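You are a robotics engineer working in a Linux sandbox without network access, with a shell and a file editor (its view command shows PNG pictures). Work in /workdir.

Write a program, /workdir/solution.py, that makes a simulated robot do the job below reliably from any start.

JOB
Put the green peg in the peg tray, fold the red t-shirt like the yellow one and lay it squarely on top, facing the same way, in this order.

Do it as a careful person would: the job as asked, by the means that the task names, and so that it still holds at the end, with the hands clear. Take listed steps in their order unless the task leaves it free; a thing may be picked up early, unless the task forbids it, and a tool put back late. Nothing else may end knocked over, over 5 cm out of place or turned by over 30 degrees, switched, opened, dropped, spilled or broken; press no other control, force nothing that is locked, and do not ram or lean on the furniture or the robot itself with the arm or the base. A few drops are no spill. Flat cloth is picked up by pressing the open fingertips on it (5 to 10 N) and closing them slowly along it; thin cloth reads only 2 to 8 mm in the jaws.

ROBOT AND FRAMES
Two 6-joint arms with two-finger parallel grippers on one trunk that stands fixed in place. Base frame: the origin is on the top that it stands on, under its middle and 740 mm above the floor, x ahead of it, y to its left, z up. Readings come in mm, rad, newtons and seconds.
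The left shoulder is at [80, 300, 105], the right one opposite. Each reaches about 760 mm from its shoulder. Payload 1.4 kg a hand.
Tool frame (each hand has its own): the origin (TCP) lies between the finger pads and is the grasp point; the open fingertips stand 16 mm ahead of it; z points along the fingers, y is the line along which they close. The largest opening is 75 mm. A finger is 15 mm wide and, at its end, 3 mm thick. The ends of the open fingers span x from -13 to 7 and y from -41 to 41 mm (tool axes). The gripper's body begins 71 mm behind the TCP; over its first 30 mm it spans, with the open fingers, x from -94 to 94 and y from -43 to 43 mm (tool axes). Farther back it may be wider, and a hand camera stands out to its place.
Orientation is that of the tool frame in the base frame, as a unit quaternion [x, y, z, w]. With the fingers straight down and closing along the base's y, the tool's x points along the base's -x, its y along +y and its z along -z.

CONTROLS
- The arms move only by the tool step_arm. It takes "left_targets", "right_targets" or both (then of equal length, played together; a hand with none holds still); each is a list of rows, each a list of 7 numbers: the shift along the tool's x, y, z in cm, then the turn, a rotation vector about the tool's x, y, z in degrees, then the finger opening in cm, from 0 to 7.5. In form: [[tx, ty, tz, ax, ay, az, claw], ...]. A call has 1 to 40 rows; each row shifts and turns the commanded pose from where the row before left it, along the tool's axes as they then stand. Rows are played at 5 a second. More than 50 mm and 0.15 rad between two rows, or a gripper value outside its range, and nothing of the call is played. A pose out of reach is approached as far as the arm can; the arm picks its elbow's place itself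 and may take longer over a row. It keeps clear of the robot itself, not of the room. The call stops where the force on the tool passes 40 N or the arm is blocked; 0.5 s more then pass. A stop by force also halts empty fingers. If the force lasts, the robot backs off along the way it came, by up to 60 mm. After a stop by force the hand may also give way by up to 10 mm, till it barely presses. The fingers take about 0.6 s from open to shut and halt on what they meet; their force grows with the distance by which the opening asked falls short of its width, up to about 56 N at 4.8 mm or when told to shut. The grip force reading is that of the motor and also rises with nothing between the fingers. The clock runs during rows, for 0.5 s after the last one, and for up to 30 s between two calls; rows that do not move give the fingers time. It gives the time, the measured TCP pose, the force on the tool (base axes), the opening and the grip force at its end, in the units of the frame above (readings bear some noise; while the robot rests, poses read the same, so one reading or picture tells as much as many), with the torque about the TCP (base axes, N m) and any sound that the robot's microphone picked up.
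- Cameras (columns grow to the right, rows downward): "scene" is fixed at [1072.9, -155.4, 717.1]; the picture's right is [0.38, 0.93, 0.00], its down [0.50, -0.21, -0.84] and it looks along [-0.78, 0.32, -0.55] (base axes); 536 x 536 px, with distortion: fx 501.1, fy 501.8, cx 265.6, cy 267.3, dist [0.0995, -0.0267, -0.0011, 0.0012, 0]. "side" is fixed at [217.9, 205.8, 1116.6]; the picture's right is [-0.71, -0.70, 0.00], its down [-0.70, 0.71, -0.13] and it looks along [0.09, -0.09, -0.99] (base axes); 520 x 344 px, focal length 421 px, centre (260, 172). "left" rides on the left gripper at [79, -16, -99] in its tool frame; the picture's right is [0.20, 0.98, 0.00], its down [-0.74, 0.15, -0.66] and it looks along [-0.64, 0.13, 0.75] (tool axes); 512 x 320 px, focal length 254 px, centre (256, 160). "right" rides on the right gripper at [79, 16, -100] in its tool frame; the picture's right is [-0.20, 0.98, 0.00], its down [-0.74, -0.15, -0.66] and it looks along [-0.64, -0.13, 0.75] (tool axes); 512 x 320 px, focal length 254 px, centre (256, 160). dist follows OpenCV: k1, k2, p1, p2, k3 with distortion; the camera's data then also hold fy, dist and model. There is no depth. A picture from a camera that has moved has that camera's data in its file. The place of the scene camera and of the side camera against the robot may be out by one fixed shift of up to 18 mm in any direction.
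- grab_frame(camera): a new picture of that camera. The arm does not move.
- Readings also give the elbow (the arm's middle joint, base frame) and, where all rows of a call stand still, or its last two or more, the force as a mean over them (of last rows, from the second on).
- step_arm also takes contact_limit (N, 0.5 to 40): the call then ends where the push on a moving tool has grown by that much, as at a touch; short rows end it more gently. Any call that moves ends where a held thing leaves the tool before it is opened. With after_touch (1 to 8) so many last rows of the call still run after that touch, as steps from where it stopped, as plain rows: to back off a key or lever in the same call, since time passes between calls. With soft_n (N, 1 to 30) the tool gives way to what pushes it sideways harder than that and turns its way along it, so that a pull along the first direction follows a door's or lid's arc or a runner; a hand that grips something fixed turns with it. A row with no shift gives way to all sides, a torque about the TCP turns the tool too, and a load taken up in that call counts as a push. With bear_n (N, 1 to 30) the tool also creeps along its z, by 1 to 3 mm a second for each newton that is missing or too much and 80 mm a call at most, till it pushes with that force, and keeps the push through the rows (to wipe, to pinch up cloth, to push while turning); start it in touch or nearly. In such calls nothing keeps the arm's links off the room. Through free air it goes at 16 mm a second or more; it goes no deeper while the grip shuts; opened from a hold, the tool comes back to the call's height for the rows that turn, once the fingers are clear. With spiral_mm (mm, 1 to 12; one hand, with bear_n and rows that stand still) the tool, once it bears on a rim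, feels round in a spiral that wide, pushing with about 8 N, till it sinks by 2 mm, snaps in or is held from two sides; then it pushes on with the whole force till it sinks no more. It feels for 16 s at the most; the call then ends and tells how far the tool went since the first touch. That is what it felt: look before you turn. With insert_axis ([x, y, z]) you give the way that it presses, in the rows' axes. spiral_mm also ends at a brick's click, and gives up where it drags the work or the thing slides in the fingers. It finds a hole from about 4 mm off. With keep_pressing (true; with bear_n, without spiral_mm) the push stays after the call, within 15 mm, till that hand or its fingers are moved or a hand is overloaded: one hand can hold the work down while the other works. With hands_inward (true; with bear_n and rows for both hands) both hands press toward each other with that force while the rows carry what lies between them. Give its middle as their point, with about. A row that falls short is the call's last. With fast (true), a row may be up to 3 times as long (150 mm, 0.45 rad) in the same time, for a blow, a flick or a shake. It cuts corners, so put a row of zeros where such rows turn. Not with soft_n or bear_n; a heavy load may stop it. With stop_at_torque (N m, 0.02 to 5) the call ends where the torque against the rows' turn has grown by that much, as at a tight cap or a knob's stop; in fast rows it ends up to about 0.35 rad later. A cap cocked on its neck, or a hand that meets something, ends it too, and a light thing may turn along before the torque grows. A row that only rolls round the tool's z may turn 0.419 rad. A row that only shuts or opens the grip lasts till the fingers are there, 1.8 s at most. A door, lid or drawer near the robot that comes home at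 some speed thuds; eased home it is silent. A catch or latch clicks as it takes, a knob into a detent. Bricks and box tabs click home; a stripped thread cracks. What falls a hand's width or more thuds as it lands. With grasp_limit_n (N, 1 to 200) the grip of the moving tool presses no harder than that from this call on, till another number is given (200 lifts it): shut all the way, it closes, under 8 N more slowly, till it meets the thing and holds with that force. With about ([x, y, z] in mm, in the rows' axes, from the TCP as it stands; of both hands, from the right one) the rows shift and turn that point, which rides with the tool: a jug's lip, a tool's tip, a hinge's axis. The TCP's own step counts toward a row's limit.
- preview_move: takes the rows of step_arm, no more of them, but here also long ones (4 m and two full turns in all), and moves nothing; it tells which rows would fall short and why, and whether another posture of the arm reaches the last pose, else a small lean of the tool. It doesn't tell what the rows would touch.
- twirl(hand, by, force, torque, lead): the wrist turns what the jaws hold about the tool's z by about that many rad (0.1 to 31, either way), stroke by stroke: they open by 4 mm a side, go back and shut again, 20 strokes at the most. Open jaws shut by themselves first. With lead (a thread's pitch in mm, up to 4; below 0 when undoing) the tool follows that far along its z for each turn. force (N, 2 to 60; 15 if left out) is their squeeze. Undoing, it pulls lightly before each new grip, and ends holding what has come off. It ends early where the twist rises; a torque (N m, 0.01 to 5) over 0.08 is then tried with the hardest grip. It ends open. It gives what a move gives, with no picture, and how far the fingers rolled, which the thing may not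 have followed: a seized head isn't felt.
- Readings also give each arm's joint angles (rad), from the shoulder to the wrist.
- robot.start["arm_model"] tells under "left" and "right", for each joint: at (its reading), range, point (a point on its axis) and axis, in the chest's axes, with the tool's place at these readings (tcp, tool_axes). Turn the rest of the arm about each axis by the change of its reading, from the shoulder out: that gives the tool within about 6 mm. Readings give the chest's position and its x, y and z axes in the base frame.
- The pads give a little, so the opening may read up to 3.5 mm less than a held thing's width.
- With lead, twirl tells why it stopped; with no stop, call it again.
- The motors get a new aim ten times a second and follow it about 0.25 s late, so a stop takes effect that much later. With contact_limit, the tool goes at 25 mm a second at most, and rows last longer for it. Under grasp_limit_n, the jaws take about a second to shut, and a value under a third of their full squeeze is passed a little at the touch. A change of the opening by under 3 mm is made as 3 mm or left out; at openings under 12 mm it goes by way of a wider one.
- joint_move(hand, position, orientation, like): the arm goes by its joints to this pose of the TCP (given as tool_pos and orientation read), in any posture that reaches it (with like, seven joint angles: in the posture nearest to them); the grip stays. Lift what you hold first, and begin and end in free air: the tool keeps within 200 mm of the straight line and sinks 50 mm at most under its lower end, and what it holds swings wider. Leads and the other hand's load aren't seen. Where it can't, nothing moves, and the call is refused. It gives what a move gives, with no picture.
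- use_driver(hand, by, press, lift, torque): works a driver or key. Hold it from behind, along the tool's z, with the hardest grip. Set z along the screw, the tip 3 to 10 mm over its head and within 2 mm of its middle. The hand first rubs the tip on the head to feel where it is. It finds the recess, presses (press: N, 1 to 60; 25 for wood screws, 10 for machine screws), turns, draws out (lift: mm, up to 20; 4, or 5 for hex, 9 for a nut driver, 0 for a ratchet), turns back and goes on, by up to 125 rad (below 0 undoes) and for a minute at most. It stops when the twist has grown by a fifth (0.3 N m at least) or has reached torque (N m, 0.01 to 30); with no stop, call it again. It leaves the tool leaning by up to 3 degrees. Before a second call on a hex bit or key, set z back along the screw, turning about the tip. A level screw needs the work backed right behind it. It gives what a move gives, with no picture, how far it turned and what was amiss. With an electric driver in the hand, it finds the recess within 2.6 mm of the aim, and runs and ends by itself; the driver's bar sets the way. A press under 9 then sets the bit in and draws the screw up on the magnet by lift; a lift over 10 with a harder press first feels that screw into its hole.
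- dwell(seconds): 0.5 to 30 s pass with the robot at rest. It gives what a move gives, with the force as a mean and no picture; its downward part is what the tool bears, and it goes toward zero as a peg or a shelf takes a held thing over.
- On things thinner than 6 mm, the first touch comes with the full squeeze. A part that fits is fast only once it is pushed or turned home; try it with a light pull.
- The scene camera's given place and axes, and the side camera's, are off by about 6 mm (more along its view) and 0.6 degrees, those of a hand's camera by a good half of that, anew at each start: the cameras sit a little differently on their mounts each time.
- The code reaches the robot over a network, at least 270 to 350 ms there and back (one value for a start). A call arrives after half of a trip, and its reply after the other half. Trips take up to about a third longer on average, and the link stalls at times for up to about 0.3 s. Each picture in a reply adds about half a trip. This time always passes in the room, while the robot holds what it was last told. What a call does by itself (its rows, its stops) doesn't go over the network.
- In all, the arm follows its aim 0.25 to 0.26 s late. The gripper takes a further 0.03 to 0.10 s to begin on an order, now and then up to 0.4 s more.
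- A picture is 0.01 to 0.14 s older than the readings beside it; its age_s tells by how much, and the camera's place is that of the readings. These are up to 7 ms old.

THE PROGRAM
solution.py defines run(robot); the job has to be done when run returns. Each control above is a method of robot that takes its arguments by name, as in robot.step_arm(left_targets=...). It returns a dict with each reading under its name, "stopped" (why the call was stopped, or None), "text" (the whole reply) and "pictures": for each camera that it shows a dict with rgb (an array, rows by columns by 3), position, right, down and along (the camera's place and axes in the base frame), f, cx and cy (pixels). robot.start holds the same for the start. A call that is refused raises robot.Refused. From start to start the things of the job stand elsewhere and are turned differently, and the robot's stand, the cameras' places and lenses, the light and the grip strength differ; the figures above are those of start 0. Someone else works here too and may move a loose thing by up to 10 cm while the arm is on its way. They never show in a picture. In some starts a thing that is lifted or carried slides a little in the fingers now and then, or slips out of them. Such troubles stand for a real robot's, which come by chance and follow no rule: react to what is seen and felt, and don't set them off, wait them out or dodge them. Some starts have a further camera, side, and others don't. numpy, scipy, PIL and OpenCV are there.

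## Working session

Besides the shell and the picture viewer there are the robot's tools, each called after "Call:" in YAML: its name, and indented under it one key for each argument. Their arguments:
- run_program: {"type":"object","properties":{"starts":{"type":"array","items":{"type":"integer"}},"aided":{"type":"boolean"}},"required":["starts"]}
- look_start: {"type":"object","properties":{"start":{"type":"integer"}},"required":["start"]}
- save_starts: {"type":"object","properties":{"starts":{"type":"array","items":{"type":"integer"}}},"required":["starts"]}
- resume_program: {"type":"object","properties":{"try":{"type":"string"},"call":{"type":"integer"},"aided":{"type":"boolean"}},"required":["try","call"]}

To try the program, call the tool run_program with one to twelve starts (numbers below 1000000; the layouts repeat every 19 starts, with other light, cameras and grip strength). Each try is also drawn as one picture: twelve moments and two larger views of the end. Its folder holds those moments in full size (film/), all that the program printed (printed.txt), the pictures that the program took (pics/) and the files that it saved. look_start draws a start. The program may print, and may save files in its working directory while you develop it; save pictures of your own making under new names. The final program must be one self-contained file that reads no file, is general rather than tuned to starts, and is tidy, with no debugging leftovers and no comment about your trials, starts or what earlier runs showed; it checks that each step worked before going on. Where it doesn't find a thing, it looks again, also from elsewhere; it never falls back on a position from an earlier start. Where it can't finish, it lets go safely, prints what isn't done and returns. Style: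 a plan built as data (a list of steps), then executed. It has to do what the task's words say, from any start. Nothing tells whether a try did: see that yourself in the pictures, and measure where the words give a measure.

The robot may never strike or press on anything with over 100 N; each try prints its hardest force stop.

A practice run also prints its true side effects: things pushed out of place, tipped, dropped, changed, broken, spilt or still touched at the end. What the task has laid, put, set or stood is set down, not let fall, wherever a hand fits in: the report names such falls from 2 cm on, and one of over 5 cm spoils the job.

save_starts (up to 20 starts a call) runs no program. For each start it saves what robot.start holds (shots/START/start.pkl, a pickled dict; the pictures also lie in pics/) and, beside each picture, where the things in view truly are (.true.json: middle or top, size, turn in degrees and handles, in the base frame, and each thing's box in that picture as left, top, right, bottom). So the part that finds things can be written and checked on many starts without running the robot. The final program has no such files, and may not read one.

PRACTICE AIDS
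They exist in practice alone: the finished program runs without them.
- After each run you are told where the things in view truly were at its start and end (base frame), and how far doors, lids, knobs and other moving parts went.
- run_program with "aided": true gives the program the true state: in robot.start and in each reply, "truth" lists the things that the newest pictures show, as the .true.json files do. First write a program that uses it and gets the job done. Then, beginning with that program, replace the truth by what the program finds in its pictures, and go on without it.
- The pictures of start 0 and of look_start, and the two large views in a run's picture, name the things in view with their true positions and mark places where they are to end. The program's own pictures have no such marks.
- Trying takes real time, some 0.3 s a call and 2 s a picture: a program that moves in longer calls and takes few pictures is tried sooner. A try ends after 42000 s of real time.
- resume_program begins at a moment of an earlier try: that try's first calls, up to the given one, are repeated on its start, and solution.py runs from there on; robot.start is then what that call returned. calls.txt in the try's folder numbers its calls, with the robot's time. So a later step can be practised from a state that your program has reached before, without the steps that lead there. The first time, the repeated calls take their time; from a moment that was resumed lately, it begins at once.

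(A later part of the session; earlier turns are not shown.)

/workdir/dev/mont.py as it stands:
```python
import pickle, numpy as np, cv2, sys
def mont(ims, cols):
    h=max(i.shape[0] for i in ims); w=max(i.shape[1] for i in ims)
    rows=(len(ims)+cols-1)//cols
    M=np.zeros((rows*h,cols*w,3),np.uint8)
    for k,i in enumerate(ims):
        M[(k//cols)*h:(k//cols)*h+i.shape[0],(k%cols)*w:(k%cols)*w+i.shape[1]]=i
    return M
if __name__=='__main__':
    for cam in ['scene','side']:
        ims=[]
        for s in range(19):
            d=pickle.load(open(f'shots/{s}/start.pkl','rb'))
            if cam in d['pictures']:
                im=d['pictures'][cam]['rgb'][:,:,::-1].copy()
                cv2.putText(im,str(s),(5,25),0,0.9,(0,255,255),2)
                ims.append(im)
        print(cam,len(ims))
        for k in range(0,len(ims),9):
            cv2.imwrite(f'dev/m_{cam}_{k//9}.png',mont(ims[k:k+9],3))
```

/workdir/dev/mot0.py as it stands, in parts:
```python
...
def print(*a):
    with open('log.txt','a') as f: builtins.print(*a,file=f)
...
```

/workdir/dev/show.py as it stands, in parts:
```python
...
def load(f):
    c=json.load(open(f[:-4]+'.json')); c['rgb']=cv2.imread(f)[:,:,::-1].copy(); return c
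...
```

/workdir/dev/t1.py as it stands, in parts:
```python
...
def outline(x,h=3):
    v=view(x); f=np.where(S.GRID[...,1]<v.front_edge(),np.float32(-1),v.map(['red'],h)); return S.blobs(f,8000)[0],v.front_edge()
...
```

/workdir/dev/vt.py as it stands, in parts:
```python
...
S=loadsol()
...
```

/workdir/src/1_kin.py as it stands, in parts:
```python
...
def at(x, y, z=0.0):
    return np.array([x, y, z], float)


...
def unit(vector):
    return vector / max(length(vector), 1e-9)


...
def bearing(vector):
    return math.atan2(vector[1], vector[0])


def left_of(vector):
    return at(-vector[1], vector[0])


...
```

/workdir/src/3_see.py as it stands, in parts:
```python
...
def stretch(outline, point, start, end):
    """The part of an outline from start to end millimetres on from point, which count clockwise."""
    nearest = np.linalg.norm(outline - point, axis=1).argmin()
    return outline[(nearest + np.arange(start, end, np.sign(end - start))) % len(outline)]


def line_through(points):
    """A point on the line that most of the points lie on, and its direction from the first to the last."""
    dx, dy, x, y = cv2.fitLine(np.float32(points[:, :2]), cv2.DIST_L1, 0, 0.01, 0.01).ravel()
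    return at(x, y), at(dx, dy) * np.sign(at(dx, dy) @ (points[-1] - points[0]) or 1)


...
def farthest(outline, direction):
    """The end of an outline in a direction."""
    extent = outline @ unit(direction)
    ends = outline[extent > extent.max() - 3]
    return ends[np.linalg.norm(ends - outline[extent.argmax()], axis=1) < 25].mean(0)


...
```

```bash
cd /workdir; cat src/3_see.py; cat dev/t52.py
```

```text
# ------------------------------------------------------------------------------------ vision

CELL, GRID_CORNER, GRID_SHAPE = 2.0, at(-230, -500), (390, 620)

# Colours as (least hue, greatest hue, least saturation), measured against the bare table.
HUES = {"red": (-35, 25, 0.27), "brown": (22, 62, 0.17), "yellow": (58, 100, 0.21), "green": (100, 178, 0.13),
        "blue": (190, 280, 0.17)}
TRAY_COLOURS = ("brown", "blue", "green")
COLLAR, NECKLINE = 57.0, 40.0

# A rectangular thing: the middle of its top, the bearing of its length, and (length, width).
Box = namedtuple("Box", "centre angle size")


def cell_of(point):
    return np.round((point - GRID_CORNER)[..., :2] / CELL).astype(int)


def place_of(cells):
    return GRID_CORNER + CELL * np.asarray(cells, float) @ np.eye(2, 3)


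GRID = place_of(np.dstack(np.indices(GRID_SHAPE)[::-1]))


def window(field, point, half):
    """The part of a map that lies within half cells of point; zero beyond the map."""
    column, row = cell_of(point)
    return cv2.warpAffine(field, np.float32([[1, 0, half - column], [0, 1, half - row]]), (2 * half + 1,) * 2)


class View:
    """A picture, with what is needed to lay it out as a map of the table."""

    def __init__(self, camera, picture, arms, white=np.array([0.06, 0.16, 5.0]), shift=0.0):
        self.picture = picture
        self.position = TO_TABLE @ picture["position"] + shift
        self.axes = TO_TABLE @ np.column_stack([picture[name] for name in ("right", "down", "along")])
        if camera in HANDS:
            (read_tip, read_axes), (tip, axes) = arms.read_pose(camera), arms.pose(camera)
            self.position, self.axes = tip + axes @ read_axes.T @ (self.position - read_tip), axes @ read_axes.T @ self.axes
        logs = np.log(cv2.GaussianBlur(np.float32(picture["rgb"]), (0, 0), 0.7) + 4)
        self.tones = np.dstack([logs[..., 0] - logs[..., 1], logs[..., 1] - logs[..., 2], logs.mean(2)])
        self.clear = self.unhidden(camera, arms)
        self.white = self.table_tone(white)

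    def pixels(self, points):
        x, y, depth = np.moveaxis((points - self.position) @ self.axes, -1, 0)
        x, y = x / np.maximum(depth, 1), y / np.maximum(depth, 1)
        if "dist" in self.picture:
            k1, k2, p1, p2, k3 = self.picture["dist"]
            square = np.minimum(x * x + y * y, 1.5)
            gain = 1 + square * (k1 + square * (k2 + square * k3))
            x, y = (x * gain + 2 * p1 * x * y + p2 * (square + 2 * x * x),
                    y * gain + 2 * p2 * x * y + p1 * (square + 2 * y * y))
        focal = self.picture["f"]
        pixels = np.stack([self.picture["cx"] + focal * x, self.picture["cy"] + self.picture.get("fy", focal) * y], -1)
        return np.where(depth[..., None] > 1, np.clip(pixels - 0.5, -5000, 5000), -5000).astype(np.float32)

    def rays(self, pixels):
        """The lines of sight through pixels, the lens's distortion aside."""
        rays = (pixels - (self.picture["cx"], self.picture["cy"])) / self.picture["f"] @ self.axes[:, :2].T + self.axes[:, 2]
        return rays / np.linalg.norm(rays, axis=-1, keepdims=True)

    def unhidden(self, camera, arms):
        """Which pixels the robot itself does not cover."""
        clear = np.ones(self.tones.shape[:2], np.uint8)
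        balls = [(height * POLE, 45 if height < 40 else 16) for height in range(20, 900, 20)]
        for hand, joints in arms.posture().items():
            tip, axes = arms.pose(hand)
            if hand == camera:
                gap = arms.opening(hand) / 2
                solids = [[(x, side * y, z) for z, xs, ys in ((3, (-13, 13), (gap - 3, gap + 7)),
                                                              (-40, (-20, 22), (gap - 3, gap + 22)),
                                                              (-75, (-20, 22), (gap - 3, gap + 27)))
                           for x in xs for y in ys] for side in (-1, 1)]
                solids.append([(x, y, z) for x in (-60, 14) for y in (-52, 52) for z in (-70, -95)])
                for solid in solids:
                    cv2.fillConvexPoly(clear, cv2.convexHull(np.int32(self.pixels(tip + solid @ axes.T))), 0)
            else:
                balls += list(zip(chain(hand, joints)[2][0], RADII))
                balls += [(tip + axes @ at(0, side * arms.opening(hand) / 2, -20), 20) for side in (-1, 1)]
            balls += [(FOOT[hand] + height * UP, 55) for height in (30, 100, 170)]
        rays = self.rays(np.dstack(np.indices(clear.shape)[::-1, 1::3, 1::3]))
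        centres, radii = (np.array(column) for column in zip(*balls))
        tangents = np.sqrt(np.maximum(1, ((centres - self.position) ** 2).sum(1) - (radii + 12) ** 2))
        free = np.uint8((rays @ (centres - self.position).T < tangents).all(2))
        return clear * cv2.resize(free, clear.shape[::-1], interpolation=cv2.INTER_NEAREST)

    def twist(self):
        """The small turn of the camera that sets the room's straight edges square to the table; zero if few show."""
        gray = cv2.resize(cv2.cvtColor(self.picture["rgb"], cv2.COLOR_RGB2GRAY), None, None, 2, 2, cv2.INTER_CUBIC)
        lines = cv2.createLineSegmentDetector().detect(cv2.createCLAHE(4, (6, 4)).apply(cv2.GaussianBlur(gray, (0, 0), 1.5)))[0]
        ends = np.reshape([] if lines is None else lines, (-1, 2, 2)) / 2 + 0.25
        columns, rows = np.int32(ends.mean(1) - 0.5).T
        spans = np.linalg.norm(ends[:, 0] - ends[:, 1], axis=1) * self.clear[rows, columns]
        rays, spans, twist = self.rays(ends[spans > 22]), spans[spans > 22], np.zeros(3)
        planes = np.cross(rays[:, 0], rays[:, 1])
        planes /= np.linalg.norm(planes, axis=1, keepdims=True)
        for slack in np.geomspace(0.12, 0.015, 25):
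            normals = planes @ Rotation.from_rotvec(twist).as_matrix().T
            runs = np.eye(3)[np.abs(normals[:, :2]).argmin(1)]
            errors, slopes = (normals * runs).sum(1), np.cross(normals, runs)
            weighted = slopes.T * (spans / 50) ** 1.5 / (1 + (errors / slack) ** 2) ** 2
            twist -= np.linalg.solve(weighted @ slopes + 0.01 * np.eye(3), weighted @ errors + 0.01 * twist)
        return twist * ((np.abs(errors) < 0.015).sum() > 10 + 0.5 * len(errors))

    def sample(self, height):
        """The tones on the level plane at height, and where they are known."""
        pixels = self.pixels(GRID + height * UP)
        return cv2.remap(self.tones, pixels, None, cv2.INTER_LINEAR), cv2.remap(self.clear, pixels, None, cv2.INTER_NEAREST)

    def table_tone(self, usual):
        """The tone of the bare table, or the usual one where too little of it shows."""
        tones, known = self.sample(0)
        pale = tones[(known > 0) & (np.abs(tones[..., 0]) < 0.25) & (np.abs(tones[..., 1] - 0.12) < 0.32)
                     & (np.abs(GRID[..., 1] + 80) < 250)]
        return np.median(pale[pale[:, 2] >= np.median(pale[:, 2])], 0) if len(pale) > 400 else usual

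    def map(self, colours, height):
        """Evidence for the colours on the plane at height: 1 where seen, -1 where not, 0 where unknown."""
        tones, known = self.sample(height)
        a, b, _ = np.moveaxis(tones - self.white, -1, 0)
        hue, saturation = (np.degrees(np.arctan2(b, a)) + 60) % 360 - 60, np.hypot(a, b)
        strength = np.max([saturation / least * ((hue > low) & (hue < high))
                           for low, high, least in map(HUES.get, colours)], 0)
        return np.float32(np.clip(4 * (strength - 1), -1, 1) * known)

    def collar(self, near, up, reach):
        """How far aside from a point the middle of the collar's round seams lies, and how clearly they show (0 to 1)."""
        angles, steps, depths = np.linspace(-1.3, 1.3, 60), np.arange(-reach, reach + 1, CELL), np.arange(-14, 15, CELL)
        arc = np.outer(-np.cos(angles), up) + np.outer(np.sin(angles), left_of(up))
        centres = (near + depths[:, None, None] * up + steps[:, None] * left_of(up)).reshape(-1, 3)
        distance = length(near - self.position)
        light = cv2.GaussianBlur(self.tones[..., 2], (0, 0), 0.7 * self.picture["f"] / distance)
        red = np.float32(self.clear * (self.tones[..., 0] - self.white[0] > HUES["red"][2]))

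        def ring(image, radius):
            values = cv2.remap(image, self.pixels(centres[:, None] + radius * arc), None, cv2.INTER_LINEAR)
            return ndimage.uniform_filter1d(values, 5, axis=1)

        def seam(radius):
            flanks = np.array([[ring(light, radius + give + side) - ring(light, radius + give) for give in (-2, 0, 2)]
                               for side in (-5, 5)])
            darker = (flanks.min(0) - 0.3 * np.ptp(flanks, axis=0)).max(0)
            return (np.clip(darker / 0.05, -0.3, 1) * ring(red, radius + 6)).mean(1)

        scores = 0.6 * seam(COLLAR) + 0.4 * seam(NECKLINE) if distance < 500 else seam(COLLAR)
        scores = ndimage.gaussian_filter(scores.reshape(len(depths), -1), 0.7).ravel()
        best = (scores - 0.1 * ((centres - near) ** 2).sum(1) / reach ** 2).argmax()
        return left_of(up) * ((centres[best] - near) @ left_of(up)), float(scores[best])

    def front_edge(self):
        """How far inward the table's front edge lies: where the bare top ends."""
        tones, known = self.sample(0)
        a, b, light = np.moveaxis(tones - self.white, -1, 0)
        bare = known * np.where((np.hypot(a, b) < 0.1) & (light > -0.45), 1.0, -1.0)
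        rise = np.cumsum(bare[:, np.abs(GRID[0, :, 0] - 300) < 450].sum(1))
        sharpness = rise[20:] - 2 * rise[10:-10] + rise[:-20]
        return GRID[10 + sharpness[:GRID_SHAPE[0] // 3].argmax(), 0, 1] + CELL / 2


def agreement(field, pattern):
    """How well pattern agrees with field (-1 to 1), for each shift from the middle of field."""
    pattern = np.float32(pattern)
    overlap = cv2.matchTemplate(np.abs(field), np.abs(pattern), cv2.TM_CCORR)
    return cv2.matchTemplate(field, pattern, cv2.TM_CCORR) / (overlap + 0.05 * np.abs(pattern).sum() + 1e-6)


def peak(scores, slack):
    """The shift with the best score, and that score; shifts beyond slack count for less."""
    shifts = CELL * (np.dstack(np.indices(scores.shape)[::-1]) - len(scores) // 2)
    best = np.unravel_index((scores - 0.02 * (shifts ** 2).sum(2) / slack ** 2).argmax(), scores.shape)
    return at(*shifts[best]), float(scores[best])


def fit_shape(field, corners, centre, angles, reach, slack=60.0, margin=12.0):
    """Where near centre, and at which of the angles, a polygon best matches a map; and how well."""
    half = int((np.linalg.norm(corners, axis=1).max() + margin) / CELL) + 2
    part, best = window(field, centre, half + int(reach / CELL)), None
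    for angle in angles:
        inside = np.zeros((2 * half + 1,) * 2, np.uint8)
        cv2.fillPoly(inside, [np.int32(16 * (corners @ turned(angle)[:2, :2].T / CELL + half))], 1, shift=4)
        within = inside * np.where(ndimage.distance_transform_edt(inside) * CELL <= margin, 1.0, 0.15)
        around = (inside - 1.0) * (ndimage.distance_transform_edt(1 - inside) * CELL <= margin)
        shift, score = peak((agreement(part, within) + agreement(part, around)) / 2, slack)
        if best is None or score > best[2]:
            best = (place_of(cell_of(centre)) + shift + centre[2] * UP, angle, score)
    return best


def corners_of(size):
    return np.array([[1, 1], [-1, 1], [-1, -1], [1, -1]]) * np.divide(size, 2)


def blobs(field, least_area):
    """The outlines of the patches in a map, largest first; hidden cells count as the nearest known ones."""
    gap, nearest = ndimage.distance_transform_edt(field == 0, return_indices=True)
    mask = np.uint8((field[tuple(nearest)] > 0) & (gap < 25))
    mask = cv2.morphologyEx(cv2.morphologyEx(mask, cv2.MORPH_CLOSE, np.ones((3, 3))), cv2.MORPH_OPEN, np.ones((3, 3)))
    contours = sorted(cv2.findContours(mask, cv2.RETR_EXTERNAL, cv2.CHAIN_APPROX_NONE)[0], key=cv2.contourArea, reverse=True)
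    return [evenly(place_of(contour[:, 0])) for contour in contours if cv2.contourArea(contour) * CELL ** 2 >= least_area]


def evenly(outline):
    """The closed outline, smoothed, with one point to a millimetre; it runs clockwise."""
    outline = ndimage.uniform_filter1d(outline, 3, axis=0, mode="wrap")
    arcs = np.concatenate([[0], np.cumsum(np.linalg.norm(outline - np.roll(outline, -1, 0), axis=1))])
    return np.column_stack([np.interp(np.arange(arcs[-1]), arcs[:-1], column, period=arcs[-1]) for column in outline.T])


def stretch(outline, point, start, end):
    """The part of an outline from start to end millimetres on from point, which count clockwise."""
    nearest = np.linalg.norm(outline - point, axis=1).argmin()
    return outline[(nearest + np.arange(start, end, np.sign(end - start))) % len(outline)]


def line_through(points):
    """A point on the line that most of the points lie on, and its direction from the first to the last."""
    dx, dy, x, y = cv2.fitLine(np.float32(points[:, :2]), cv2.DIST_L1, 0, 0.01, 0.01).ravel()
    return at(x, y), at(dx, dy) * np.sign(at(dx, dy) @ (points[-1] - points[0]) or 1)


def crossing(outline, point, direction):
    """Where the line from point in a direction last leaves an outline."""
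    aside = np.abs((outline - point) @ left_of(direction))
    return point + direction * ((outline[aside < aside.min() + 3] - point) @ direction).max()


def box_round(outline, height=0.0):
    centre, size, degrees = cv2.minAreaRect(np.float32(outline[:, :2]))
    angle = math.radians(degrees) + (math.pi / 2 if size[1] > size[0] else 0)
    return Box(at(*centre, height), wrapped(angle, math.pi), (max(size), min(size)))


def farthest(outline, direction):
    """The end of an outline in a direction."""
    extent = outline @ unit(direction)
    ends = outline[extent > extent.max() - 3]
    return ends[np.linalg.norm(ends - outline[extent.argmax()], axis=1) < 25].mean(0)


def inward_at(outline, point, radius=45):
    """The direction from a point on an outline into the shape."""
    near = stretch(outline, point, -radius, radius)
    return unit(6 * left_of(unit(near[0] - near[-1])) + near.mean(0) - point)
"""library of film frames: which show the spread / halved shirt unoccluded"""
import sys,pickle,os; sys.path.insert(0,'/workdir/dev')
from rep import *
lib=[]
for run in sorted(glob.glob('/workdir/runs/03[248]_*')+glob.glob('/workdir/runs/04[23]_*')):
    s=run.split('start')[1]
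    if not os.path.exists(f'/workdir/shots/{s}'): continue
    st=pickle.load(open(f'/workdir/shots/{s}/start.pkl','rb')); arms=S.Arms(R(st)); arms.posture=lambda hands=S.HANDS: S.PARKED
    arms.pose=lambda h:S.pose_of(h,S.PARKED[h])
    film=cv2.imread(run+'/film.png')[:,:,::-1]
    edge=-332 if int(s)%19 in (3,4,5,6,8,11,13) else -382
    for i in range(4,10):
        t=film[200*(i//4):200*(i//4)+200,320*(i%4)+60:320*(i%4)+260]
        pic=dict(st['pictures']['scene'],rgb=cv2.resize(t,st['pictures']['scene']['rgb'].shape[1::-1],interpolation=cv2.INTER_LANCZOS4))
        v=S.View('scene',pic,arms); f=v.map(['red'],3); f=np.where(S.GRID[...,1]<edge,np.float32(-1),f)
        o=S.blobs(f,8000)
        if not o: continue
        Y,X=np.meshgrid(np.arange(40,-440,-1.),np.arange(0,600,1.),indexing='ij')
        im=cv2.remap(pic['rgb'][:,:,::-1].copy(),v.pixels(np.dstack([X,Y,X*0+4])),None,cv2.INTER_CUBIC)
        dark=(cv2.cvtColor(im,cv2.COLOR_BGR2HSV)[40:380,50:520,2]<0.42*np.percentile(im.max(2),90))&(im.max(2)[40:380,50:520]>0)
        im=np.uint8(np.clip(im*(215/np.percentile(im,90)),0,255))
        lib.append(dict(s=s,i=i,outline=o[0],area=cv2.contourArea(np.float32(o[0][:,:2])),im=cv2.imencode('.jpg',im)[1],edge=edge,dark=dark.sum(),ext=np.ptp(o[0][:,0])))
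pickle.dump(lib,open('/workdir/dev/lib.pkl','wb'))
print([(x['s'],x['i'],round(x['area']/1000),round(x['ext']),x['dark']) for x in lib if x['ext']>400 and x['area']>95000])
```

```bash
cd /workdir; cat src/1_kin.py src/2_arms.py
```

```text
"""Put the green peg in its tray, then fold the red t-shirt and lay it on the pile.

Lengths are in mm.  All places are in the table's frame: the base frame turned so that ALONG runs
along the table's front edge, toward the pile, and INWARD away from that edge.  A hand's place is
that of its fingertips.
"""
import contextlib
import itertools
import math
import re
from collections import namedtuple

import cv2
import numpy as np
from scipy import ndimage
from scipy.spatial.transform import Rotation

# ---------------------------------------------------------------------------------- geometry

ALONG, INWARD, UP = np.eye(3)
FLAT = np.array([1.0, 1.0, 0.0])


def at(x, y, z=0.0):
    return np.array([x, y, z], float)


def length(vector):
    return float(np.linalg.norm(vector))


def unit(vector):
    return vector / max(length(vector), 1e-9)


def toward(angle):
    return at(math.cos(angle), math.sin(angle))


def bearing(vector):
    return math.atan2(vector[1], vector[0])


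def left_of(vector):
    return at(-vector[1], vector[0])


def turned(angle):
    return np.column_stack([toward(angle), left_of(toward(angle)), UP])


def wrapped(angle, period=2 * math.pi):
    return (angle + period / 2) % period - period / 2


# -------------------------------------------------------------------------------- kinematics

HANDS = ("left", "right")
MOUNT_ANGLE = math.pi / 4
TO_TABLE = turned(-MOUNT_ANGLE)
FOOT = {"left": TO_TABLE @ at(60, 300), "right": TO_TABLE @ at(60, -300)}
POLE = unit(TO_TABLE @ at(-0.28, 0, 1))
TIP = at(-3, 0, 16)
SHOULDER_OUT, SHOULDER_UP, UPPER_ARM, FOREARM, FOREARM_BEND = 20.0, 105.0, 264.0, 252.2, 0.2402
WRIST, HAND, CRANK = 74.0, 166.3 + TIP[2], 44.0 + TIP[0]
LOW = np.array([-2.5 - MOUNT_ANGLE, -1.53, 0.30, -1.535, -1.535, -2.059])
HIGH = np.array([2.5 - MOUNT_ANGLE, 2.05, 3.05, 1.535, 1.535, 2.059])
SPARE = np.array([0.1, 0.1, 0.1, 0.1, 0.1, 0.06])
PARKED = {"left": np.array([0.55, -0.55, 1.9, 1.0, 0, 0]), "right": np.array([-1.45, -0.45, 1.8, 1.0, 0, 0])}
OVER_FLOOR = {"left": np.array([-1.7, 0.98, 0.75, 1.05, 0.7, 1.8]), "right": np.array([-0.9, 0.35, 1.35, 1.35, 0, 0])}

# Balls that cover a hand (tool axes) and, after them, the links behind it.
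HAND_BALLS = np.array([[79, 0, -99], [30, 0, -120], [-44, 0, -105], [-70, 0, -88], [-20, 0, -45], [-44, 0, -166]]) - TIP
RADII = np.array([24, 18, 50, 40, 28, 45, 40, 48, 40, 42, 45, 55, 45.0])


def leeway(point):
    """How far a place on the table lies beyond the room that the robot keeps around its pole and its foot plates."""
    ahead, aside, _ = TO_TABLE.T @ point
    return min(math.hypot(ahead, aside) - 120, math.hypot(ahead - 60, max(0, abs(abs(aside) - 300) - 65)) - 88)


def chain(hand, joints):
    """Fingertip places, tool axes and covering balls for rows of (pan, shoulder, elbow, pitch, yaw, roll)."""
    pan, lift, bend, pitch, yaw, roll = np.atleast_2d(joints).T[:, :, None]
    out, side = np.cos(pan) * ALONG + np.sin(pan) * INWARD, np.cos(pan) * INWARD - np.sin(pan) * ALONG

    def ray(angle):
        return np.sin(angle) * out + np.cos(angle) * UP

    shoulder = FOOT[hand] + SHOULDER_UP * UP + SHOULDER_OUT * out
    elbow = shoulder + UPPER_ARM * ray(lift)
    wrist = elbow + FOREARM * ray(lift + bend - FOREARM_BEND)
    link, belly = ray(lift + bend + pitch), ray(lift + bend + pitch + math.pi / 2)
    knuckle = wrist + WRIST * link
    z, flank = np.cos(yaw) * link + np.sin(yaw) * side, np.cos(yaw) * side - np.sin(yaw) * link
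    x, y = np.cos(roll) * belly + np.sin(roll) * flank, np.cos(roll) * flank - np.sin(roll) * belly
    tips, axes = knuckle + HAND * z + CRANK * x, np.stack([x, y, z], 2)
    links = [knuckle - 55 * belly, wrist, wrist - 35 * belly, (2 * wrist + elbow) / 3, (wrist + 2 * elbow) / 3,
             elbow, (elbow + shoulder) / 2]
    balls = np.concatenate([tips[:, None] + np.einsum("nij,kj->nki", axes, HAND_BALLS), np.stack(links, 1)], 1)
    return tips, axes, balls


def pose_of(hand, joints):
    tips, axes, _ = chain(hand, joints)
    return tips[0], axes[0]


def reach_with(hand, tip, wrists):
    """Joints that bring the fingertips to tip with each row of (slope, yaw, roll), and the spans they need."""
    slope, yaw, roll = wrists.T
    ahead = WRIST + HAND * np.cos(yaw) - CRANK * np.sin(roll) * np.sin(yaw)
    aside = HAND * np.sin(yaw) + CRANK * np.sin(roll) * np.cos(yaw)
    offset = (tip - FOOT[hand]) * FLAT
    swing = np.arcsin(np.clip(aside / max(length(offset), 1.0), -0.99, 0.99))
    out = length(offset) * np.cos(swing) - SHOULDER_OUT - ahead * np.sin(slope) - CRANK * np.cos(roll) * np.cos(slope)
    up = tip[2] - SHOULDER_UP - ahead * np.cos(slope) + CRANK * np.cos(roll) * np.sin(slope)
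    span = np.hypot(out, up)
    cosine = np.clip((span ** 2 - UPPER_ARM ** 2 - FOREARM ** 2) / (2 * UPPER_ARM * FOREARM), -0.999, 0.9999)
    bend = np.arccos(cosine) + FOREARM_BEND
    lift = np.arctan2(out, up) - np.arctan2(FOREARM * np.sqrt(1 - cosine ** 2), UPPER_ARM + FOREARM * cosine)
    return np.stack([bearing(offset) - swing, lift, bend, slope - lift - bend, yaw, roll], 1), span


def joints_for(hand, tip, axes):
    x, _, z = axes.T
    out = unit((tip - HAND * z - CRANK * x - FOOT[hand]) * FLAT)
    slope = wrapped(math.atan2(z @ out, z[2]) - 2.5) + 2.5
    belly = math.cos(slope) * out - math.sin(slope) * UP
    yaw = math.asin(np.clip(z @ left_of(out), -1, 1))
    roll = math.atan2(x @ np.cross(z, belly), x @ belly)
    return reach_with(hand, tip, np.array([[slope, yaw, roll]]))[0][0]


# A hand's goal: where its fingertips go, and wishes (line in the tool, its direction, weight) for its attitude.
Goal = namedtuple("Goal", "tip wishes")
CLOSING, FINGERS = np.eye(3)[1:]


def gripping(tip, closing, pointing=-UP):
    """The goal with the fingers pointing that way and both fingertips level on the line of closing."""
    return Goal(tip, [(CLOSING, closing, at(4, 4, 30)), (FINGERS, unit(pointing), 2.0)])


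def excess(values, softness):
    """The values' positive parts, with the kink at zero rounded off."""
    return softness * np.logaddexp(0, values / softness)


class Planner:
    """Finds postures that meet the hands' goals, clear of the robot itself and of the boxes on the table.

    Postures hold the joints' true angles: their readings plus the arm's offsets.
    """

    def __init__(self):
        self.boxes, self.offsets = [], {hand: np.zeros(6) for hand in HANDS}

    def strain(self, hand, goal, wrists):
        """How far each candidate wrist misses the wishes, the joint ranges and the room it needs; and its balls."""
        joints, span = reach_with(hand, goal.tip, wrists)
        readings = joints - self.offsets[hand]
        axes, balls = chain(hand, joints)[1], chain(hand, readings)[2]
        terms = [weight * (axes @ line - direction) for line, direction, weight in goal.wishes]
        terms.append(0.6 * excess(span - 499, 1.2)[:, None])
        terms.append(60 * excess(np.maximum(LOW + SPARE - readings, readings - HIGH + SPARE), 0.008))
        girth = np.interp(balls[:, :, 2], (130, 190), (78, 62))
        overlaps = [RADII + 5 - balls[:, :, 2], RADII + girth - np.linalg.norm(np.cross(balls, POLE), axis=2)]
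        for other, foot in FOOT.items():
            count = 6 if other == hand else 9
            overlaps.append(RADII[:count] + 82 - np.linalg.norm((balls[:, :count] - foot) * FLAT, axis=2))
        for box in self.boxes:
            local = (balls[:, :9] - box.centre * FLAT) @ turned(box.angle)
            outside = np.abs(local) - at(*np.divide(box.size, 2), box.centre[2])
            overlaps.append(RADII[:9] + 5 - np.linalg.norm(np.maximum(0, outside), axis=2))
        return np.concatenate(terms + [0.3 * excess(overlap, 1.2) for overlap in overlaps], 1), balls

    def solve(self, goals, start, idle=None, keep=0.25):
        """The posture near start that best meets the hands' goals, and its remaining strain."""
        first = np.concatenate([[start[hand][1:4].sum(), *start[hand][4:]] for hand in goals])
        count = len(first)
        resting = [chain(hand, joints - self.offsets[hand])[2] for hand, joints in (idle or {}).items()]

        def residuals(wrists):
            terms, bodies = [keep * (wrists - first)], list(resting)
            for index, (hand, goal) in enumerate(goals.items()):
                term, balls = self.strain(hand, goal, wrists[:, 3 * index:3 * index + 3])
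                terms.append(term)
                bodies.append(balls)
            if len(bodies) == 2:
                gaps = np.linalg.norm(bodies[0][:, :, None] - bodies[1][:, None], axis=3) - RADII[:, None] - RADII
                terms.append(0.15 * excess(34 - gaps, 2.0).reshape(len(wrists), -1))
            return np.concatenate(terms, 1)

        wrists, probes = first, np.vstack([np.zeros(count), 1e-5 * np.eye(count)])
        for _ in range(40):
            rows = residuals(wrists + probes)
            slopes = (rows[1:] - rows[0]) / 1e-5
            steps = [np.linalg.solve(slopes @ slopes.T + damping * np.eye(count), slopes @ rows[0]) for damping in (0.3, 10, 300)]
            trials = np.array([wrists] + [wrists - part * step * min(1, 0.3 / (np.abs(step).max() + 1e-9))
                                          for step in steps for part in (1, 0.4, 0.1)])
            costs = (residuals(trials) ** 2).sum(1)
            wrists = trials[costs.argmin()]
            if costs.min() > costs[0] - 1e-3:
                break
        posture = {hand: reach_with(hand, goal.tip, wrists[None, 3 * index:3 * index + 3])[0][0]
                   for index, (hand, goal) in enumerate(goals.items())}
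        return posture, float((residuals(wrists[None])[0, count:] ** 2).sum())

    def solve_afresh(self, hand, goal):
        """One arm's best joints for a goal, from whichever way round the wrist gets there."""
        slope = 2.9 - max(0.0, goal.tip[2] - 100) / 250
        seeds = reach_with(hand, goal.tip, np.array([[slope, 0, roll] for roll in (-1.4, 0, 1.4)]))[0]
        return min((self.solve({hand: goal}, {hand: seed}, keep=0.02) for seed in seeds), key=lambda found: found[1])[0][hand]


# ------------------------------------------------------------------------------------ motion

FRICTION = np.radians([0.45, 0.8, 0.9, 2.2, 2.0, 1.3])
SAG = np.radians([0, 0.3, -0.2, 0.6, 0, 0])
STIFFNESS = 1000.0 * np.array([80, 80, 80, 10, 10, 10])
FULL_STEP, FULL_TURN, MOST_ROWS, WATCHED_ROWS = 46.0, 0.14, 40, 14
CLEAR_HEIGHT, DEEPEST_AIM, HOLDING = 115.0, 60.0, 0.7

# A stretch of motion: postures to pass, the finger opening at its end, and the longest step of a row.
Leg = namedtuple("Leg", "postures opening step rows", defaults=(FULL_STEP, 1))


class Setback(Exception):
    """A step did not go as planned; the scene has to be looked at again."""


class Unseen(Setback):
    """A thing does not show in the pictures; it has to be looked for from other places."""


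class Stuck(Setback):
    """Another go at the step would not help."""


def pressing(posture, force):
    """The aim at which the soft joints make the fingertips bear straight down with force, or less at a long reach."""
    aims = {}
    for hand, joints in posture.items():
        heights = chain(hand, joints + np.vstack([np.zeros(6), 1e-4 * np.eye(6)]))[0][:, 2]
        levers = (heights[1:] - heights[0]) / 1e-4
        give = levers / STIFFNESS
        aims[hand] = joints - give * min(force, DEEPEST_AIM / (give @ levers))
    return aims


def paced(aims, leg):
    """Poses along the joint aims, for each hand, spaced evenly and no farther apart than the leg allows."""
    knots = np.arange(len(aims))
    fine = np.linspace(0, knots[-1], 16 * knots[-1] + 1)

    def between(hand, places):
        joints = np.array([aim[hand] for aim in aims])
        return chain(hand, np.stack([np.interp(places, knots, column) for column in joints.T], 1))[:2]

    effort = np.full(len(fine) - 1, 1e-6)
    for hand in aims[0]:
        tips, axes = between(hand, fine)
        turns = np.arccos(np.clip((np.einsum("nij,nij->n", axes[1:], axes[:-1]) - 1) / 2, -1, 1))
        shifts = np.linalg.norm(np.diff(tips, axis=0), axis=1)
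        effort = np.maximum(effort, np.maximum(shifts / leg.step, turns / (FULL_TURN * max(1, leg.step / FULL_STEP))))
    total = np.concatenate([[0], np.cumsum(effort)])
    marks = np.linspace(0, total[-1], max(math.ceil(total[-1]), leg.rows) + 1)[1:]
    return {hand: list(zip(*between(hand, np.interp(marks, total, fine)))) for hand in aims[0]}


def rejoining(pose, step):
    """Two steps that lead from a pose to one of a path."""
    turn = Rotation.from_matrix(pose[1].T @ step[1]).as_rotvec()
    return [(pose[0] + part * (step[0] - pose[0]), pose[1] @ Rotation.from_rotvec(part * turn).as_matrix(), step[2])
            for part in (1 / 3, 2 / 3)]


class Arms(Planner):
    """Plays the arms' moves, aiming each joint ahead by what its friction holds back and its reading is off."""

    def __init__(self, robot):
        super().__init__()
        self.robot, self.reading, self.astray = robot, robot.start, set()
        self.aim = {hand: self.read_pose(hand) for hand in HANDS}
        self.claw = {hand: min(75.0, self.opening(hand)) for hand in HANDS}
        self.lead = {hand: np.array([FRICTION - SAG, -FRICTION - SAG]) for hand in HANDS}

    def read_pose(self, hand):
        axes = TO_TABLE @ Rotation.from_quat(self.reading[hand + "_orientation"]).as_matrix()
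        return TO_TABLE @ self.reading[hand + "_tool_pos"] + axes @ TIP, axes

    def pose(self, hand):
        return pose_of(hand, self.posture([hand])[hand])

    def opening(self, hand):
        return self.reading[hand + "_opening"]

    def posture(self, hands=HANDS):
        return {hand: joints_for(hand, *self.read_pose(hand)) + self.offsets[hand] for hand in hands}

    def true_up(self, hand, twist):
        """Put it down to the wrist's joints that the hand truly stands turned by twist, a rotation vector."""
        axes = chain(hand, self.posture([hand])[hand] + np.vstack([np.zeros(6), 1e-4 * np.eye(6)[3:]]))[1]
        spins = Rotation.from_matrix(axes[1:] @ axes[0].T).as_rotvec() / 1e-4
        change = np.concatenate([np.zeros(3), np.linalg.solve(spins.T, twist)])
        self.offsets[hand] += change
        self.lead[hand] -= change

    def through(self, posture, stations, idle=None):
        """The postures that meet each station's goals in turn, from posture on, and their mean strain."""
        if idle is None:
            idle = self.posture([hand for hand in HANDS if hand not in posture])
        postures, total = [], 0.0
        for goals in stations:
            posture, cost = self.solve(goals, posture, idle)
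            postures.append(posture)
            total += cost
        return postures, total / len(stations)

    def shifted(self, posture, shift):
        """The posture with the fingertips moved by shift (one for all, or one a hand) in the same attitude."""
        goals = {}
        for hand, joints in posture.items():
            tip, axes = pose_of(hand, joints)
            goals[hand] = Goal(tip + (shift[hand] if isinstance(shift, dict) else shift),
                               [(CLOSING, axes[:, 1], at(8, 8, 30)), (FINGERS, axes[:, 2], 4.0)])
        return self.through(posture, [goals])[0][0]

    def raised(self, posture, height=CLEAR_HEIGHT):
        return self.shifted(posture, {hand: UP * max(0.0, height - pose_of(hand, joints)[0][2])
                                      for hand, joints in posture.items()})

    def travel(self, posture, opening):
        """Go to posture from above, over everything on the table."""
        way = [self.raised(self.posture(posture)), self.raised(posture), self.shifted(posture, 12 * UP)]
        self.move([Leg(way[:1], None), Leg(way[1:], opening), Leg([posture], opening, 12)], learn=True)

    def at_work(self):
        """The posture of the arms that are not parked."""
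        return {hand: joints for hand, joints in self.posture().items() if np.abs(joints - PARKED[hand]).max() > 0.15}

    def park(self):
        if self.at_work():
            self.move([Leg([self.raised(self.posture()), PARKED], None)])

    def move(self, legs, learn=False, **options):
        """Play the legs.  With learn, they end in free air: note how far the joints trail their aims there.

        After a call that broke off, that tells where the aim has got to instead.
        """
        hands = list(legs[0].postures[0])
        posture = self.posture(hands)
        aims = [{hand: joints_for(hand, *self.aim[hand]) for hand in hands}]
        lead = {hand: aims[0][hand] - posture[hand] for hand in hands}
        run_up = {hand: np.zeros(6) for hand in hands}
        claw, paths = dict(self.claw), {hand: [] for hand in hands}
        for leg in legs:
            aims = aims[-1:]
            for following in leg.postures:
                for hand in hands:
                    change = following[hand] - posture[hand]
                    run_up[hand] = change + np.where(change * run_up[hand] >= 0, run_up[hand], 0)
                    lead[hand] = np.select([change > 0.002, change < -0.002], self.lead[hand], lead[hand])
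                posture = following
                aims.append({hand: np.clip(posture[hand] + lead[hand], LOW + 0.01, HIGH - 0.01) for hand in hands})
            for hand, poses in paced(aims, leg).items():
                openings = np.linspace(claw[hand], claw[hand] if leg.opening is None else leg.opening, len(poses) + 1)
                paths[hand] += [(*pose, opening) for pose, opening in zip(poses, openings[1:])]
                claw[hand] = openings[-1]
        self.play(paths, fast=any(leg.step > FULL_STEP for leg in legs), **options)
        for hand, joints in self.posture(hands if learn else []).items():
            if hand in self.astray:
                self.aim[hand], self.astray = pose_of(hand, joints + lead[hand]), self.astray - {hand}
                continue
            for known, moved in zip(self.lead[hand], (run_up[hand] > 0.03, run_up[hand] < -0.03)):
                known[moved] += 0.6 * np.clip(aims[-1][hand] - joints - known, -FRICTION, FRICTION)[moved]

    def rows(self, hand, path):
        rows = []
        for tip, axes, opening in path:
            last_tip, last_axes = self.aim[hand]
            shift = last_axes.T @ (tip - axes @ TIP - last_tip) + TIP
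            turn = Rotation.from_matrix(last_axes.T @ axes).as_rotvec(degrees=True)
            rows.append([*(shift / 10).tolist(), *turn.tolist(), float(opening) / 10])
            self.aim[hand], self.claw[hand] = (tip, axes), opening
        return rows

    def play(self, paths, most=MOST_ROWS, **options):
        """Play each hand's poses in calls of at most so many rows; a thing that only shifts in the fingers does not end them."""
        while any(paths.values()):
            count = max(map(len, paths.values()))
            done = math.ceil(count / math.ceil(count / most))
            rows = {hand + "_targets": self.rows(hand, path[:done]) for hand, path in paths.items()}
            try:
                self.reading = self.robot.step_arm(**rows, **options)
            except self.robot.Refused as refusal:
                self.reading = dict(self.robot.dwell(seconds=0.5), stopped=str(refusal))
            stopped = self.reading["stopped"]
            if stopped or "out of reach" in self.reading["text"]:
                halted = set(HANDS if stopped else paths)
                self.aim.update({hand: self.read_pose(hand) for hand in halted})
                shifted = re.search(r"row (\d+).*left the tool", stopped or "")
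                if not shifted or min(map(self.opening, paths)) < HOLDING:
                    self.astray |= halted
                    raise Setback(stopped or "a pose was out of reach")
                done = int(shifted[1]) - 1
            paths = {hand: path[done:] for hand, path in paths.items()}
            if stopped:
                paths = {hand: rejoining(self.aim[hand], path[0]) + path for hand, path in paths.items()}
```

```bash
cd /workdir; cat dev/rep.py | head -40; cat dev/ed.py; cat > dev/t53.py <<'EOF'
import sys,pickle; sys.path.insert(0,'/workdir/dev')
from rep import *
lib=pickle.load(open('/workdir/dev/lib.pkl','rb'))
by={}
for x in lib:
    if x['area']>111000 and x['ext']>400 and x['i'] in (5,6,7): by[x['s']]=x
def lie(outline,k,w=40,c=110):
    corner = S.farthest(outline, S.at(-1, -0.8))
    seam, along_seam = S.line_through(S.stretch(outline, corner, -40, -190))
    hem, along_hem = S.line_through(S.stretch(outline, corner, 40, 190))
    up = S.unit(along_seam - S.left_of(along_hem))
    neck = S.farthest(outline[np.abs((outline - seam) @ S.left_of(up) - c) < w], up-k*S.left_of(up))
    return up,neck,abs((neck - hem) @ S.left_of(along_hem)),(neck-seam)@S.left_of(up)
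tiles=[]
for s,x in by.items():
    a=lie(x['outline'],0); b=lie(x['outline'],0.25)
    print(s,x['i'],'old',round(a[2]),round(a[3]),'new',round(b[2]),round(b[3]),'ang',round(np.degrees(S.bearing(a[0]))))
    im=cv2.imdecode(x['im'],1)
    P=lambda p:(int(p[0]),int(40-p[1]))
    cv2.circle(im,P(a[1]),7,(255,0,0),2); cv2.circle(im,P(b[1]),4,(0,255,0),-1)
    cv2.putText(im,f"{s} {a[2]:.0f} {b[2]:.0f}",(5,30),0,1,(0,0,0),2)
    tiles.append(cv2.resize(im,None,None,0.5,0.5,cv2.INTER_AREA))
for k in range(0,len(tiles),24):
    t=tiles[k:k+24]; t+= [t[0]*0]*(-len(t)%6)
    cv2.imwrite(f'/workdir/dev/o{k//24}.png',np.vstack([np.hstack(t[i:i+6]) for i in range(0,len(t),6)]))
EOF
python3 dev/t53.py
```

```text
"""rebuild the Views of a run: states(run,start) -> [(tag,cam,n,reading,picture,shift,whites,edge,truth)]"""
import sys,pickle,glob,numpy as np,cv2,math
sys.path.insert(0,'/workdir/dev')
from vt import S,R,paint
from show import snaps,load
from mont import mont
def states(run,s):
    d=f'/workdir/runs/{run}_start{s}'; out=[]; f=open(d+'/states.pkl','rb')
    for tag,got,truth in snaps(d):
        try: rec=pickle.load(f); t,cam,n,reading,shift,whites,edge=rec[:7]
        except EOFError: break
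        out.append(dict(tag=t,cam=cam,n=n,reading=reading,pic=load(got[cam]),shift=shift,whites=whites,edge=edge,truth=truth,file=got[cam],offsets=rec[7] if len(rec)>7 else None))
    return out
def view(x,own=False):
    a=S.Arms(R(x['reading']))
    if x.get('offsets'): a.offsets=x['offsets']
    return S.View(x['cam'],x['pic'],a,x['whites'][x['cam']],x['shift'])
def sub(f,a,b,n=1):
    f='/workdir/src/'+f if '/' not in f else f
    s=open(f).read(); assert a in s,(f,a); open(f,'w').write(s.replace(a,b) if n==0 else s.replace(a,b,n))
def block(f,start,end,new):
    """replace from start up to (not including) end"""
    f='/workdir/src/'+f if '/' not in f else f
    s=open(f).read(); i=s.index(start); j=s.index(end,i+1) if end else len(s); open(f,'w').write(s[:i]+new+s[j:])
401 6 old 426 111 new 426 110 ang -16
403 6 old 426 82 new 426 81 ang -7
404 6 old 443 97 new 443 96 ang -12
405 6 old 431 107 new 431 104 ang -13
406 6 old 444 136 new 444 134 ang -11
407 6 old 419 98 new 418 81 ang -14
408 6 old 436 113 new 436 108 ang -9
409 7 old 306 87 new 304 85 ang -21
411 6 old 422 99 new 422 97 ang -10
497 6 old 427 116 new 426 112 ang -18
507 6 old 400 77 new 400 75 ang -9
508 6 old 432 102 new 432 100 ang -10
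510 6 old 440 101 new 440 98 ang -10
511 7 old 437 95 new 436 92 ang -7
512 6 old 423 107 new 421 102 ang -11
513 6 old 393 92 new 393 90 ang -9
551 7 old 481 76 new 481 74 ang -17
552 6 old 444 111 new 444 109 ang -15
553 6 old 425 106 new 424 103 ang -12
554 6 old 423 117 new 423 111 ang -10
555 6 old 423 106 new 423 101 ang -13
556 6 old 435 96 new 435 93 ang -7
557 6 old 406 102 new 406 100 ang -14
558 6 old 399 76 new 401 73 ang 6
560 6 old 403 111 new 403 106 ang -11
561 6 old 432 105 new 432 102 ang -13
562 7 old 429 111 new 429 110 ang -18
564 6 old 428 119 new 428 112 ang -12
565 6 old 384 125 new 380 107 ang -29
566 5 old 343 74 new 343 73 ang 12
567 6 old 429 90 new 429 89 ang -10
570 6 old 398 95 new 397 86 ang -22
572 6 old 427 107 new 426 104 ang -11
573 6 old 417 98 new 417 96 ang -10
575 6 old 397 110 new 397 106 ang -15
576 6 old 414 95 new 414 93 ang -9
577 6 old 441 75 new 442 74 ang -1
579 6 old 428 86 new 428 84 ang -11
582 6 old 422 102 new 421 97 ang -13
583 5 old 421 147 new 401 73 ang -9
584 6 old 424 93 new 423 91 ang -14
586 6 old 407 87 new 407 81 ang -12
```

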